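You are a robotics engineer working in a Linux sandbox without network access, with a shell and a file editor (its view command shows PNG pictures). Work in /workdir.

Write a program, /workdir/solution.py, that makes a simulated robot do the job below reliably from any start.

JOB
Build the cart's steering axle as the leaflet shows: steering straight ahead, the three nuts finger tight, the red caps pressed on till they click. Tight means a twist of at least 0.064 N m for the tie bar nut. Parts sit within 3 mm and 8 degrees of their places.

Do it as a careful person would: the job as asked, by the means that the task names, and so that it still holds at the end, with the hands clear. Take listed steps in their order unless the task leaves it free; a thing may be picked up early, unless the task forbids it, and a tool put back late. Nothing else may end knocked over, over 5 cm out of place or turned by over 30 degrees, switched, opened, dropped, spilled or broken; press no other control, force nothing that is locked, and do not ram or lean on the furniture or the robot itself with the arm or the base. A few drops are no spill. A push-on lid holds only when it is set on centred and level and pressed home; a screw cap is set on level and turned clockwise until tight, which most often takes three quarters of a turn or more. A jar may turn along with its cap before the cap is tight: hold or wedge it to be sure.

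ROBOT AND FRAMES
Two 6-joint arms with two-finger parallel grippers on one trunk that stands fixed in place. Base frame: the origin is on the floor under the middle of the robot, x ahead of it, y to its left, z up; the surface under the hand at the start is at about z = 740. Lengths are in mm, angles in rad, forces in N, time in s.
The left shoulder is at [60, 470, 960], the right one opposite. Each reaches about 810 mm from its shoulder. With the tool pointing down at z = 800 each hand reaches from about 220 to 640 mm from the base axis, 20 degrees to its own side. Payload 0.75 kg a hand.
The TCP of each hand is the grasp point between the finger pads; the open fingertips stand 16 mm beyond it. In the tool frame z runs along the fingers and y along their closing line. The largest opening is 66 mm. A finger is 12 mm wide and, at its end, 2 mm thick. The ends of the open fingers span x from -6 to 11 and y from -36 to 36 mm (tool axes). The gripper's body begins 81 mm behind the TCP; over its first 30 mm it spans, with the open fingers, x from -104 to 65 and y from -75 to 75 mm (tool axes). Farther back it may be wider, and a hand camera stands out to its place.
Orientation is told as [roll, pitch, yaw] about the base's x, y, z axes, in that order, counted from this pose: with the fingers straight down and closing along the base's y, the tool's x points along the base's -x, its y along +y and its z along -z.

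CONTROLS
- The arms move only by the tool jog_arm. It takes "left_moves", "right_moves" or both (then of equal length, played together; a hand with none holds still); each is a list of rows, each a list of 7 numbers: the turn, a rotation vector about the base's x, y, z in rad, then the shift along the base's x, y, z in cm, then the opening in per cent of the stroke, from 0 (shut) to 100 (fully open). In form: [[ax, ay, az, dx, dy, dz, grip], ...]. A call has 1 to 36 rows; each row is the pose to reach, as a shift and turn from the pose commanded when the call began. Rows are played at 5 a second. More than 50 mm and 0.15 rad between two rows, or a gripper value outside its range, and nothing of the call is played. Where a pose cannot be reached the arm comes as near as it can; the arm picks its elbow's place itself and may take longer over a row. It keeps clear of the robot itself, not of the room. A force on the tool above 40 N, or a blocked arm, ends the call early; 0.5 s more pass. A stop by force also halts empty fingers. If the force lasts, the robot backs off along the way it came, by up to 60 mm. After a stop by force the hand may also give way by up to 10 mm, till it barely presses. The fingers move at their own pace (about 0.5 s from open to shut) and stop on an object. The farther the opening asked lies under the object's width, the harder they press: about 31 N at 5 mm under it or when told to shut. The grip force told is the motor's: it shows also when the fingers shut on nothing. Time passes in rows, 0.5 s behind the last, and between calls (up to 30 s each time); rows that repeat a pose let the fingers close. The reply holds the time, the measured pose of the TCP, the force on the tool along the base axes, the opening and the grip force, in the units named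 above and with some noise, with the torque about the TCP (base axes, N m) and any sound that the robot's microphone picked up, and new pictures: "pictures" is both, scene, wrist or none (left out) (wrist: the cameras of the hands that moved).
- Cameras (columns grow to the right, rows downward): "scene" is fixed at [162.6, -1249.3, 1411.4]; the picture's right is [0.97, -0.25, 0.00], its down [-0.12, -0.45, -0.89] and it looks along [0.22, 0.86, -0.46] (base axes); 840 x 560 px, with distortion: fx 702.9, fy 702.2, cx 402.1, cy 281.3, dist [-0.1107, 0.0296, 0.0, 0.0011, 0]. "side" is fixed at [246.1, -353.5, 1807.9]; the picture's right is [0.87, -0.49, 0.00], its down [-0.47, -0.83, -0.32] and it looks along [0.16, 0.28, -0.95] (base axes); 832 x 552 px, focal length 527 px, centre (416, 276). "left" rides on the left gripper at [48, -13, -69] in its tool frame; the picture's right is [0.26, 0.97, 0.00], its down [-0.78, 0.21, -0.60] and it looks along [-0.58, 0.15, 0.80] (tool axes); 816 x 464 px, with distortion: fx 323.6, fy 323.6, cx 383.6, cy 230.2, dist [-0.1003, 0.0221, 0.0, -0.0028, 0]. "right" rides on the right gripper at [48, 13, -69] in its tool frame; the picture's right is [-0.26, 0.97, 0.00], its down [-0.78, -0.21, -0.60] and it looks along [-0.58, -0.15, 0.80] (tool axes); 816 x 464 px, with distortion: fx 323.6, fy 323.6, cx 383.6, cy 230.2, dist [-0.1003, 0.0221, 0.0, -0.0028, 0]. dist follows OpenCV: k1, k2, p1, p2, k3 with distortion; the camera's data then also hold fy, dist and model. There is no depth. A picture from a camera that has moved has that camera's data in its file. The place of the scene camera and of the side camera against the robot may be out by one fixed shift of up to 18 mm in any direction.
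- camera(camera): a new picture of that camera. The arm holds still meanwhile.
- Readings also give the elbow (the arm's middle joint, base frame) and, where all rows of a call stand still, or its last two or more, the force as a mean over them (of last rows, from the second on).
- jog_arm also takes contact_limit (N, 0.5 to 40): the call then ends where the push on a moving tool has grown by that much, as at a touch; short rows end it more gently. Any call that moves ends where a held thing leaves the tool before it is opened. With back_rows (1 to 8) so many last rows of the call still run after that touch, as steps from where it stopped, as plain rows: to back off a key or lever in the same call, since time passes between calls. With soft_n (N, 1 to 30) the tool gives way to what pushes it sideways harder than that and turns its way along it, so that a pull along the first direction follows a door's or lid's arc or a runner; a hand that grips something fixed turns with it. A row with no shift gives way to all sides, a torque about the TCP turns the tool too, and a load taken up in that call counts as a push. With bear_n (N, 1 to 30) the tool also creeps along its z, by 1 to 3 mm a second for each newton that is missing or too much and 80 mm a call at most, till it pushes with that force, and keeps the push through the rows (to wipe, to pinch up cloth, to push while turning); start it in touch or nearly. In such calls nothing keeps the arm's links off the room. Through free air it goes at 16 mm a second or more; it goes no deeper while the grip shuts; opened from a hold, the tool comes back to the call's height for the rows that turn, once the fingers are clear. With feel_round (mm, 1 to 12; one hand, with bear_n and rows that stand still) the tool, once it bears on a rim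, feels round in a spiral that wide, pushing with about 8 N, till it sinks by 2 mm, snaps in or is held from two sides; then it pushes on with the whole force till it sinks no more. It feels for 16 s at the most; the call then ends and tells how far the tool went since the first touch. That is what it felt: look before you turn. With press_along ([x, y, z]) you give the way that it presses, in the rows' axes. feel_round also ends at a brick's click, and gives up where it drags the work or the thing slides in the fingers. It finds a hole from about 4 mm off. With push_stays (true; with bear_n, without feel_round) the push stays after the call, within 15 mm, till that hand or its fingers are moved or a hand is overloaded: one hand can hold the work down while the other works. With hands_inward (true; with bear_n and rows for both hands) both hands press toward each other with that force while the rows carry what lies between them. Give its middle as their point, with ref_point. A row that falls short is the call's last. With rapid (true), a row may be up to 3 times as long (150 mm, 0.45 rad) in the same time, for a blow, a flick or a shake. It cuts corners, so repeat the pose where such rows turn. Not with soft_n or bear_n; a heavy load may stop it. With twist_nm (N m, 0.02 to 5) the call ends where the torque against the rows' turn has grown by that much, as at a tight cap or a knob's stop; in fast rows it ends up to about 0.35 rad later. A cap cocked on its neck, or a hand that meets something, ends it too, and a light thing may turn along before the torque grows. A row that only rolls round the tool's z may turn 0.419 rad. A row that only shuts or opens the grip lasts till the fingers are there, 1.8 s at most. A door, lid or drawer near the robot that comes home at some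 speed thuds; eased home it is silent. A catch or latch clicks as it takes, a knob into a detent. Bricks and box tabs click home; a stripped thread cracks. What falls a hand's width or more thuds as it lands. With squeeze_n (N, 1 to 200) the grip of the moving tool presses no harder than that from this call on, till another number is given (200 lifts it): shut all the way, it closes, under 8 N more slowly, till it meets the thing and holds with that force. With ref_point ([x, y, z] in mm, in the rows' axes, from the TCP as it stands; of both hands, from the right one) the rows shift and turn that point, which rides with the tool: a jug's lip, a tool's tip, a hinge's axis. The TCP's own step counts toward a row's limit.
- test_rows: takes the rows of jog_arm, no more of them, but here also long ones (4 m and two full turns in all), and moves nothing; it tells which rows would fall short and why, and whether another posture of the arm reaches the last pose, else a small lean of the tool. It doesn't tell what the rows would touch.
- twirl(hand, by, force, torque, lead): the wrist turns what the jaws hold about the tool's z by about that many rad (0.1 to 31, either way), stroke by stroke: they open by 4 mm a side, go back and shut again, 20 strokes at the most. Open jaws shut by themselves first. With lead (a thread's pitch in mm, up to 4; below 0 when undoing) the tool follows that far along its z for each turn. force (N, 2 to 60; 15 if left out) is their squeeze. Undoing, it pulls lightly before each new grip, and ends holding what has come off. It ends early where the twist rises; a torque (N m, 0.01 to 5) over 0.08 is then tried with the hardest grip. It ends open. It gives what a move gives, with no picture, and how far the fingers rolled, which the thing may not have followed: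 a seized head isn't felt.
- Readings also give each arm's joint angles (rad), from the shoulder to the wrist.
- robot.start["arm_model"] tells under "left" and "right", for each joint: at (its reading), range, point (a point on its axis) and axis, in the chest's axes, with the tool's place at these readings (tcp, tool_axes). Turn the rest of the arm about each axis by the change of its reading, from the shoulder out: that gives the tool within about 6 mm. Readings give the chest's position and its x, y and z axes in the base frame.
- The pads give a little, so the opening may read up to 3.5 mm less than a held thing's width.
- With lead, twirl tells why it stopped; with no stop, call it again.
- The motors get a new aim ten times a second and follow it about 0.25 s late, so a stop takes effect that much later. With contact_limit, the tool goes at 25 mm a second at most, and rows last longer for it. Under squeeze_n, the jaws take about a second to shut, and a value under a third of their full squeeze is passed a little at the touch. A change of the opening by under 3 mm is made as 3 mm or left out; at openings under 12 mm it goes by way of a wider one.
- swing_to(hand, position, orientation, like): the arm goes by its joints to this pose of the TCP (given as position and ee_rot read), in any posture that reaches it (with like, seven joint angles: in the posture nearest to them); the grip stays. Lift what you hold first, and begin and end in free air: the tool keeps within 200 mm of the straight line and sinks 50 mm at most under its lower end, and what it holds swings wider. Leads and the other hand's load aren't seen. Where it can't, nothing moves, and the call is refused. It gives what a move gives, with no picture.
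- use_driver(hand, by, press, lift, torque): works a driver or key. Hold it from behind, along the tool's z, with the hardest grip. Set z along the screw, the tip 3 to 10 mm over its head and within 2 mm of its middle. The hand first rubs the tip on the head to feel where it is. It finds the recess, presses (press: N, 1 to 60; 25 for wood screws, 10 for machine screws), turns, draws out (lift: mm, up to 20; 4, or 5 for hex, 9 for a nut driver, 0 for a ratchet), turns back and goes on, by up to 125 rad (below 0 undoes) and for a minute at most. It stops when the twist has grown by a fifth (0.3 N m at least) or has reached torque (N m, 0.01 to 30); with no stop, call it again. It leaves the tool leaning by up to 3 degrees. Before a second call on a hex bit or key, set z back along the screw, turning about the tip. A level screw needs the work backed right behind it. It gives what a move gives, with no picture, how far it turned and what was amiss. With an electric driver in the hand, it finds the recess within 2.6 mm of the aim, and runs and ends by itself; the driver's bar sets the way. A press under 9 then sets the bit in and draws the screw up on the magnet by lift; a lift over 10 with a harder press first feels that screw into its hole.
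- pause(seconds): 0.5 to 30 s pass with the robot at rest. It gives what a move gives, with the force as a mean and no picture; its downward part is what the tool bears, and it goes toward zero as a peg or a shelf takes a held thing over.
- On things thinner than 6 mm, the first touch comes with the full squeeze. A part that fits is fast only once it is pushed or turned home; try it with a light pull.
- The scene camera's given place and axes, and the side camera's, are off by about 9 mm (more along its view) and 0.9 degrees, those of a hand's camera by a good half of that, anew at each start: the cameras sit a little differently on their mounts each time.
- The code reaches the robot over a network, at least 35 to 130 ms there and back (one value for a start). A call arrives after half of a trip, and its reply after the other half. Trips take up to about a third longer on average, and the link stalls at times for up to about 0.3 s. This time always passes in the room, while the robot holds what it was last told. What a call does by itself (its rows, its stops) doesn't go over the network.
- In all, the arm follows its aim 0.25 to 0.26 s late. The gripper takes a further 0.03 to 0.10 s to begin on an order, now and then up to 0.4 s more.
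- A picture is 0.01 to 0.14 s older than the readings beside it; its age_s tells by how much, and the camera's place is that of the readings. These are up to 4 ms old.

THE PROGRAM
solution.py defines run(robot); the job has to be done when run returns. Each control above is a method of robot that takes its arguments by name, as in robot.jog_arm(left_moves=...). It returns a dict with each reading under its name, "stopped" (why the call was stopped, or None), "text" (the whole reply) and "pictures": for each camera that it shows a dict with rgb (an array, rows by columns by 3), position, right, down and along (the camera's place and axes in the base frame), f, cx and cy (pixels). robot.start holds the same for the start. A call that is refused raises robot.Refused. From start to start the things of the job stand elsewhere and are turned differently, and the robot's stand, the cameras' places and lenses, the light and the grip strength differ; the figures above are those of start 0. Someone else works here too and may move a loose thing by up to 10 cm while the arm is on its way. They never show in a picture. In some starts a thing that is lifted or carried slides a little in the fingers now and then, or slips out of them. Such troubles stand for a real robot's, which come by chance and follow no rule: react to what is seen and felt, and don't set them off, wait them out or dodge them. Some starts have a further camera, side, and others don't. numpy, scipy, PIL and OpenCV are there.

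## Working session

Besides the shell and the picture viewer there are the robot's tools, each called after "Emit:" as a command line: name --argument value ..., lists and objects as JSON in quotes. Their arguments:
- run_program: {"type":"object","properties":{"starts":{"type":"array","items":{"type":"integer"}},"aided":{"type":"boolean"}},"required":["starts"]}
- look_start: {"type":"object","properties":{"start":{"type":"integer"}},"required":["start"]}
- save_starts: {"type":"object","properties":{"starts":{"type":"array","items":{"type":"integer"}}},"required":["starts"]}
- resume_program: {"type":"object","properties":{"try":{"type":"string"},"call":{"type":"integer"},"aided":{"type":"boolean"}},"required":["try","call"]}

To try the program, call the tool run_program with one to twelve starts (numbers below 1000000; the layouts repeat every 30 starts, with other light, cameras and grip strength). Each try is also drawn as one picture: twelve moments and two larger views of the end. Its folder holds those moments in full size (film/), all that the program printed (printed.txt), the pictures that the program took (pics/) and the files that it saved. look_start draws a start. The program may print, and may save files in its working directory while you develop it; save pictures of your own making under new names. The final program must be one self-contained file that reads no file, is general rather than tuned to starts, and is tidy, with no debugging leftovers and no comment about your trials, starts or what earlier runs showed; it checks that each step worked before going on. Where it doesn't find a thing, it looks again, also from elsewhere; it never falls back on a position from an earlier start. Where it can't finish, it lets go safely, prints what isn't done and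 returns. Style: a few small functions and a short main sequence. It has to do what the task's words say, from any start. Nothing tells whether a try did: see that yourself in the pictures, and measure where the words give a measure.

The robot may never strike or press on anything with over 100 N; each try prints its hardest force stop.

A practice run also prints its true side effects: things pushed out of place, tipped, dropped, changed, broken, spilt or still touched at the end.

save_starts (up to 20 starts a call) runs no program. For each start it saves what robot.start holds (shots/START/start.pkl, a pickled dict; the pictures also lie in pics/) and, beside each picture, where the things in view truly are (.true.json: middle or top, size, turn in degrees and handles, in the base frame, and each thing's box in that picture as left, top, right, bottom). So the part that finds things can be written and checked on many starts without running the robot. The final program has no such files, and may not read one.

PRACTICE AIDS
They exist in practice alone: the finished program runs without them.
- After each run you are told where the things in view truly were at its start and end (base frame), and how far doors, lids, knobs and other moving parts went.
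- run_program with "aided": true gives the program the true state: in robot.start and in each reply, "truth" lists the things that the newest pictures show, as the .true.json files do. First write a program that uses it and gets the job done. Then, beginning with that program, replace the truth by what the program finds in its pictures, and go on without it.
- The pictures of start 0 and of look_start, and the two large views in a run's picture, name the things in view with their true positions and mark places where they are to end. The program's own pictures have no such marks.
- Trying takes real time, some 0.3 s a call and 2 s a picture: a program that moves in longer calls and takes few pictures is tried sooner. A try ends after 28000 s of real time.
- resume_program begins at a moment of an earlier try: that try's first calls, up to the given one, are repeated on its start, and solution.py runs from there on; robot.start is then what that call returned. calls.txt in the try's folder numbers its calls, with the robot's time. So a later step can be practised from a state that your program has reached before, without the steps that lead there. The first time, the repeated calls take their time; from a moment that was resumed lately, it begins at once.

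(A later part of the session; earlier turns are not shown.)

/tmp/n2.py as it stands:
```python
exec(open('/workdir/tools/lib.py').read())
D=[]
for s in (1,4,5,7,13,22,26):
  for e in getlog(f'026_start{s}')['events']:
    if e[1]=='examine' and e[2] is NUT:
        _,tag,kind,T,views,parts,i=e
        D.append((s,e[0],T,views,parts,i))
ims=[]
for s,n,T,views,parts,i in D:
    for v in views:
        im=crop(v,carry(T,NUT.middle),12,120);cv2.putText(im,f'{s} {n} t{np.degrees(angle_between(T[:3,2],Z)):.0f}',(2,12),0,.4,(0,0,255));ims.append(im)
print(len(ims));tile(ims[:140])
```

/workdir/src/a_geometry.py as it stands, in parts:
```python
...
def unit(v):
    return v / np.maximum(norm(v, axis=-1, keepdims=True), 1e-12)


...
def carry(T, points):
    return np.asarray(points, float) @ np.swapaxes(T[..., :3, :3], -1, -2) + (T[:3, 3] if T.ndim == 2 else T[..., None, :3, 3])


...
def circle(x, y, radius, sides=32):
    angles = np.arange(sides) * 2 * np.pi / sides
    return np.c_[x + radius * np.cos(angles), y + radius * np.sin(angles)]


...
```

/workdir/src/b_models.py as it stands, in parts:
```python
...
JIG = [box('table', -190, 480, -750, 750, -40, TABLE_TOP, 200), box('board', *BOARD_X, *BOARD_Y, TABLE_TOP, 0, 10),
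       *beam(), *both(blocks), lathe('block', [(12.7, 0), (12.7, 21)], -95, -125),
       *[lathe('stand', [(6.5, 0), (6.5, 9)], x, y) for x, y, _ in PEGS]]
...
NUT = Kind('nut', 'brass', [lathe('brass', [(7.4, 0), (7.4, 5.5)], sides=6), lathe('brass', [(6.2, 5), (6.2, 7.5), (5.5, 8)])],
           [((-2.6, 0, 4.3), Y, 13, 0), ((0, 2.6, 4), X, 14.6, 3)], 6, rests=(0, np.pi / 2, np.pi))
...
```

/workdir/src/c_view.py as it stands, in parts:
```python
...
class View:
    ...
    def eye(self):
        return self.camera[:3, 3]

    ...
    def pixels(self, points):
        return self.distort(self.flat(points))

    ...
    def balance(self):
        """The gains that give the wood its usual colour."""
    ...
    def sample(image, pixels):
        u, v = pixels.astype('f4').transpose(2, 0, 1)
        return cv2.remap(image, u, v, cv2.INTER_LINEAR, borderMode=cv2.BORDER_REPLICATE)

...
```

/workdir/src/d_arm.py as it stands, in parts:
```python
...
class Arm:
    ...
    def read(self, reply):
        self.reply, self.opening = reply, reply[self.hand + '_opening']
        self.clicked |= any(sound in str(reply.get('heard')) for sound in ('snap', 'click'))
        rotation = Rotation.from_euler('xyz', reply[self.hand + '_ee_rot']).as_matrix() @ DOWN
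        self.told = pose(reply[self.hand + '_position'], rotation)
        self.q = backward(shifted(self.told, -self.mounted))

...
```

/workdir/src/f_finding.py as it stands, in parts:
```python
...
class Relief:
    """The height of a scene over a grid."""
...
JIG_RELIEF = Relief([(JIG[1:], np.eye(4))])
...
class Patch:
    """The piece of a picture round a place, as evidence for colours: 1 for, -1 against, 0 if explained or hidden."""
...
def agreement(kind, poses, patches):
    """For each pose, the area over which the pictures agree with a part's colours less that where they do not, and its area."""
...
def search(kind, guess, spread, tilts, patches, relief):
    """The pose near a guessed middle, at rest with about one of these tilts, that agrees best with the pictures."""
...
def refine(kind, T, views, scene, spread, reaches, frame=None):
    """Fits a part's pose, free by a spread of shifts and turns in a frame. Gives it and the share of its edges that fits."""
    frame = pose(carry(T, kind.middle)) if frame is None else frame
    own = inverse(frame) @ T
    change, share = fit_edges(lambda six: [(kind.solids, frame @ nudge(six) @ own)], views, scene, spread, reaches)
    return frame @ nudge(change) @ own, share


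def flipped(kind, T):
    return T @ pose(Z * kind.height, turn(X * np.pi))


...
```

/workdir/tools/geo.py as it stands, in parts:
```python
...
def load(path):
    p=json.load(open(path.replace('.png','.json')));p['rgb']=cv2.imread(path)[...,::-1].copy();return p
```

View /workdir/v/a.png

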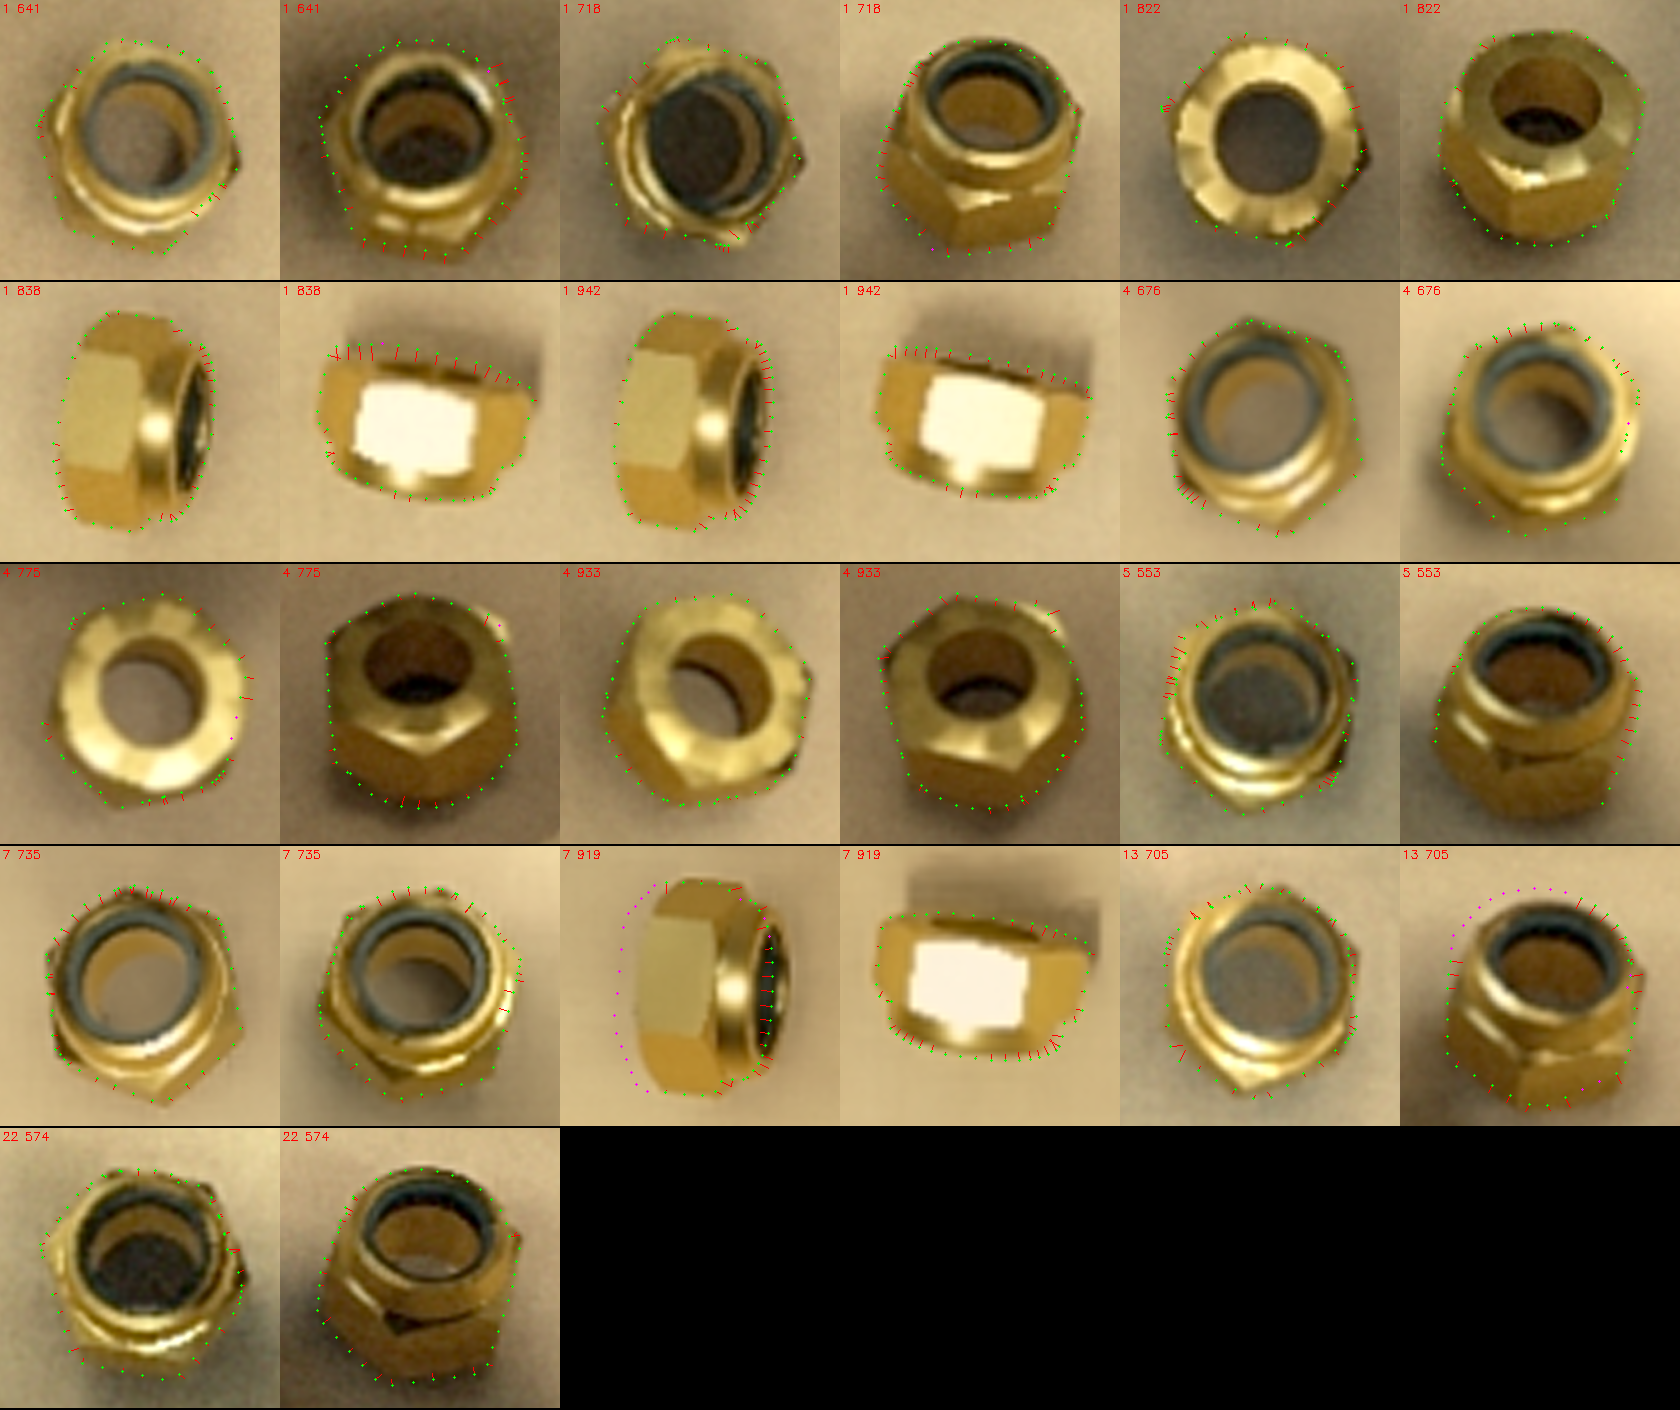

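```bash
cd /workdir; cat > /tmp/n4.py <<'E'
exec(open('/tmp/n2.py').read().split('ims=[]')[0])
DOWNS={(1,714),(1,822)}|{(4,n) for n in (775,790,807,919,921,923,925,928,930,933,949,952)}
LYING={(1,n) for n in (700,702,836,838,940,942)}|{(4,n) for n in(820,822,965,967)}|{(7,719),(7,919),(22,682)}
H=[]
for s,n,T,views,parts,i in D:
    scene=[(JIG,np.eye(4))]+[(p.kind.solids,p.pose) for j,p in enumerate(parts) if j!=i];relief=Relief(scene[1:],JIG_RELIEF)
    guess=carry(T,NUT.middle);spread=6+NUT.radius/6
    patches=[Patch(v,guess,NUT.radius+1.5*spread,scene) for v in views];hyp=[]
    for tilts in NUT.rests:
        T2=search(NUT,guess,spread,tilts,patches,relief);T2,share=refine(NUT,T2,views,scene,[3,3,.4,0,0,.3],(5,3,2));o,a=agreement(NUT,T2[None],patches)[:,0]
        hyp.append((T2,o,a,share))
    H.append((s,n,2 if (s,n) in DOWNS else 1 if (s,n) in LYING else 0,hyp))
pickle.dump(H,open('/tmp/nuth.pkl','wb'))
E
python3 /tmp/n4.py; cat > /tmp/n5.py <<'E'
exec(open('/tmp/n2.py').read().split('ims=[]')[0])
H=pickle.load(open('/tmp/nuth.pkl','rb'))
OFF=np.mgrid[-1.5:1.6:.3,-1.5:1.6:.3,0:1].reshape(3,-1).T
def feats(T,v):
    "T: frame whose origin is the face centre, z pointing into the part"
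    c=unit(T[:3,3]-v.eye)@T[:3,2]
    if c<.45: return None
    P=np.array([np.c_[circle(0,0,r,24),np.zeros(24)] for r in (2.9,4.3,5.6)])[:,None]+OFF[:,None]
    ch=(v.sample(v.rgb,v.pixels(carry(T,P.reshape(3*len(OFF),24,3))))*v.balance()).reshape(3,len(OFF),24,3)
    r,g,b=np.moveaxis(ch,-1,0)
    green=(g+3)/(r+3);ring=(green[1]-(green[0]+green[2])/2).mean(1).max()
    ring2=np.median(green[1]-np.maximum(green[0],green[2]),1).max()
    L=np.log(r+10);hole=np.percentile(L[1:].max(0)-L[:2].min(0),25,axis=1).max()
    dark=(L[2]-L[1]).mean(1).max()
    return '%3d %3d %3d'%(100*ring,100*ring2,100*dark)+'(%d)'%(10*c)
for (s,n,T,views,parts,i),(_,_,lab,hyp) in zip(D,H):
    out=[]
    for k,(T2,o,a,share) in enumerate(hyp):
        out.append('%s%3.0f/%.2f'%('*' if k==lab else ' ',o/len(views),share))
    T2=hyp[0][0];top=[feats(flipped(NUT,T2),v) for v in views]
    print('%2d %3d'%(s,n),'ULD'[lab],' '.join(out),'|',' | '.join(str(t) for t in top))
E
python3 /tmp/n5.py
```

```text
 1 641 U *413/0.61  344/0.36  392/0.49 |  17  15  71(9) |  11   7  91(8)
 1 653 U *436/0.87  423/0.45  444/0.82 |  18  14  81(8)
 1 655 U *416/0.72  331/0.39  382/0.47 |  12   8  48(9) |  15   1  99(9)
 1 667 U *407/0.82  381/0.44  420/0.83 |  19  17  81(9)
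 1 669 U *371/0.75  310/0.30  341/0.50 |  14  12  46(9) |  11   9  58(9)
 1 681 U *388/0.72  337/0.48  397/0.72 |   9   6 117(9)
 1 685 U *447/0.44  363/0.34  427/0.39 |  16   8 167(9) |  31  25 103(7)
 1 700 L  327/0.52 *401/0.57  311/0.47 |   2   0  10(9)
 1 702 L  324/0.33 *339/0.54  302/0.33 |   2   0  19(9) |   1   0   0(9)
 1 714 D  475/0.62  476/0.50 *487/0.77 |  12   2  74(7)
 1 718 U *432/0.57  337/0.33  426/0.50 |  20  17 103(9) |  30  21 105(7)
 1 822 D  423/0.51  386/0.36 *441/0.63 |   2   0  31(9) |   9   1  64(7)
 1 836 L  311/0.50 *358/0.42  306/0.42 |   1   0   1(9)
 1 838 L  312/0.37 *384/0.45  297/0.29 |   1   0  28(9) |   2  -1   0(9)
 1 841 U *438/0.48  325/0.28  421/0.27 |  17  16  67(8) |  28  23 108(7)
 1 855 U *449/0.61  423/0.37  449/0.64 |  14   3 123(8)
 1 858 U *446/0.63  365/0.35  438/0.55 |  15   8 115(8) |  19  10  99(9)
 1 940 L  310/0.35 *404/0.50  305/0.27 |   1   0   9(9) |   5   0  13(9)
 1 942 L  270/0.33 *373/0.57  247/0.29 |   2   0  30(9) |   1   0   1(9)
 1 957 U *327/0.85  276/0.49  329/0.83 |  11   9  35(9)
 1 960 U *395/0.71  306/0.25  371/0.29 |  18  15  66(9) |  20  14  94(7)
 4 662 U *444/0.54  381/0.35  421/0.49 |  17  14  77(9) |   8   1 101(8)
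 4 673 U *455/0.85  422/0.49  456/0.71 |  18  10  83(8)
 4 676 U *401/0.65  307/0.34  375/0.43 |  17  15  63(9) |  17  11  83(9)
 4 775 D  417/0.40  406/0.36 *432/0.59 |   5   1  17(9) |   8   0  74(7)
 4 790 D  409/0.39  383/0.40 *415/0.62 |   5   0  17(9) |   7   0  58(7)
 4 807 D  235/0.33  259/0.31 *228/0.36 |   3   1  49(9) |   7   2   9(9)
 4 820 L  504/0.48 *521/0.60  510/0.46 |   2   0  15(5)
 4 822 L  273/0.25 *307/0.36  276/0.23 |   0  -1  10(9) |   1  -1   6(9)
 4 834 U *479/0.71  459/0.44  475/0.54 |  32  17 104(7)
 4 836 U *423/0.77  329/0.33  410/0.41 |  17  13  75(9) |  15  10  69(9)
 4 919 D  172/0.33  209/0.40 *179/0.42 |   6   2   9(9) |  11   0  39(9)
 4 921 D  357/0.34  338/0.43 *380/0.63 |   5   0  15(9) |   7   0  19(9)
 4 923 D  414/0.42  392/0.38 *427/0.58 |   5   0  20(9) |   8   0  55(7)
 4 925 D  405/0.43  382/0.47 *422/0.76 |   8   0  33(9) |   9   1  13(9)
 4 928 D  453/0.39  424/0.23 *461/0.60 |   5   1  27(9) |   7   0  51(7)
 4 930 D  436/0.40  419/0.50 *460/0.84 |   5   1  20(9) |   9   1  17(8)
 4 933 D  480/0.41  422/0.34 *491/0.66 |   7   0  29(8) |   8   0  56(8)
 4 949 D  247/0.22  263/0.22 *208/0.39 |   7   2  12(9)
 4 952 D  292/0.37  293/0.36 *283/0.50 |   2   0  29(9) |   7   2   9(9)
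 4 965 L  488/0.62 *503/0.51  495/0.57 |   1   0  20(7)
 4 967 L  351/0.38 *423/0.58  332/0.39 |   1   0   8(9) |   0  -1   2(9)
 4 979 U *470/0.60  435/0.39  474/0.42 |  30  24  85(6)
 4 981 U *377/0.57  294/0.25  323/0.54 |  18  16  57(9) |  16  11  89(9)
 5 513 U *391/0.82  327/0.32  359/0.49 |  16  13  58(9) |  13  11  68(9)
 5 524 U *430/0.80  394/0.50  447/0.81 |   9   5  92(9)
 5 526 U *404/0.67  358/0.39  395/0.39 |  18  16  51(9) |  11   9  86(9)
 5 537 U *454/0.83  437/0.50  458/0.86 |   9   3  99(9)
 5 539 U *412/0.73  306/0.30  371/0.46 |  14   9  60(9) |  17  14  72(8)
 5 550 U *442/0.73  434/0.59  460/0.73 |  14   5  77(8)
 5 553 U *421/0.57  298/0.26  383/0.50 |  13  11  95(9) |  34  22 111(7)
 5 650 U *413/0.74  298/0.27  379/0.42 |  12   7  74(9) |  34  22 101(7)
 5 663 U *426/0.51  397/0.50  435/0.53 |  19   5 102(9)
 5 666 U *433/0.71  356/0.37  409/0.43 |  11   7  56(9) |  11   6  77(9)
 5 757 U *425/0.69  310/0.28  387/0.49 |   8   2  89(9) |  26  15  95(7)
 5 770 U *419/0.74  400/0.47  431/0.76 |  13   6  98(9)
 5 772 U *370/0.65  338/0.37  367/0.72 |  19  17  85(8) |  10   8  46(9)
 5 787 U *366/0.83  217/0.32  337/0.48 |  18  16  67(9) |  22  18  76(8)
 5 798 U *461/0.75  439/0.63  459/0.54 |  23  16  92(8)
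 5 801 U *426/0.79  353/0.35  418/0.60 |  15  11  71(9) |  14   8  72(9)
 7 705 U *430/0.52  370/0.41  422/0.60 |  12  10  59(9) |  11   6 110(8)
 7 719 L  478/0.45 *503/0.55  477/0.53 |   0  -1  32(5)
 7 721 U *420/0.68  345/0.37  409/0.50 |  14  11  43(9) |   9   1 100(8)
 7 732 U *434/0.85  413/0.51  439/0.74 |  16  10  63(8)
 7 735 U *419/0.56  303/0.24  370/0.38 |  23  22  56(9) |  19  16  97(9)
 7 831 U *405/0.61  350/0.34  412/0.44 |  14   9  60(8) |  11   6  78(9)
 7 919 L  348/0.28 *352/0.39  324/0.36 |   4   0  35(9) |   1  -1   3(9)
 7 932 U *491/0.60  465/0.34  486/0.40 |  37  27 100(6)
 7 935 U *413/0.77  337/0.37  412/0.59 |  18  12  52(9) |  15  11  60(9)
13 672 U *391/0.64  313/0.25  336/0.51 |  15  12  68(8) |   9   7  58(9)
13 684 U *386/0.70  341/0.50  394/0.75 |   5   1  95(9)
13 686 U *371/0.58  312/0.36  321/0.51 |  11   8  44(9) |   8   6  63(9)
13 700 U *347/0.67  301/0.44  351/0.72 |   9   5  51(9)
13 705 U *370/0.55  235/0.25  333/0.32 |  15  12  72(9) |  28  20 113(7)
13 831 U *401/0.70  279/0.29  376/0.46 |  14  13  60(9) |  28  21  86(7)
13 911 U *397/0.58  355/0.30  395/0.51 |  24  17  75(8) |   9   6  39(9)
13 927 U *383/0.74  341/0.40  385/0.75 |   8   4  80(9)
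13 930 U *424/0.67  337/0.25  383/0.49 |  10   7  79(9) |  24  15  90(8)
22 559 U *391/0.62  326/0.28  386/0.53 |  14  12  53(9) |   8   6  55(9)
22 570 U *395/0.77  363/0.49  410/0.77 |  14   8  63(9)
22 574 U *437/0.64  347/0.31  425/0.36 |  15  11 126(9) |  29  25  96(7)
22 666 U *391/0.53  368/0.44  419/0.59 |  11   7  64(9) |   8   4  87(9)
22 682 L  216/0.38 *275/0.52  192/0.41 |   2  -1  14(9)
22 685 U *395/0.66  312/0.39  356/0.50 |  14  11  54(9) |  10   7  73(9)
22 771 U *201/0.27  279/0.36  191/0.27 |   1   0   9(9) |   1   0   3(9)
22 783 U *480/0.65  471/0.45  487/0.45 |  23  18  77(7)
22 785 U *365/0.52  314/0.30  364/0.49 |  13  11  47(9) |  11   7  87(9)
26 598 U *429/0.70  345/0.40  429/0.55 |  16  12  70(9) |  12   8  95(8)
26 609 U *447/0.87  425/0.47  461/0.78 |  16  12  78(8)
26 612 U *397/0.73  319/0.30  389/0.53 |  10   8  60(9) |  10   5  77(9)
26 712 U *395/0.65  331/0.43  372/0.47 |  16  13  58(9) |  12   4 116(9)
26 798 U *408/0.63  345/0.39  388/0.44 |  15  12  55(9) |  19   5 125(9)
```

```bash
cd /workdir; ls; wc -l src/*
```

```text
bak
pics
runs
shots
solution.py
src
start0
tools
v
   169 src/a_geometry.py
   174 src/b_models.py
   140 src/c_view.py
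   210 src/d_arm.py
    49 src/e_calibration.py
   386 src/f_finding.py
    89 src/g_moving.py
   199 src/h_planning.py
   332 src/i_actions.py
   175 src/j_fastening.py
   112 src/k_main.py
  2035 total
```

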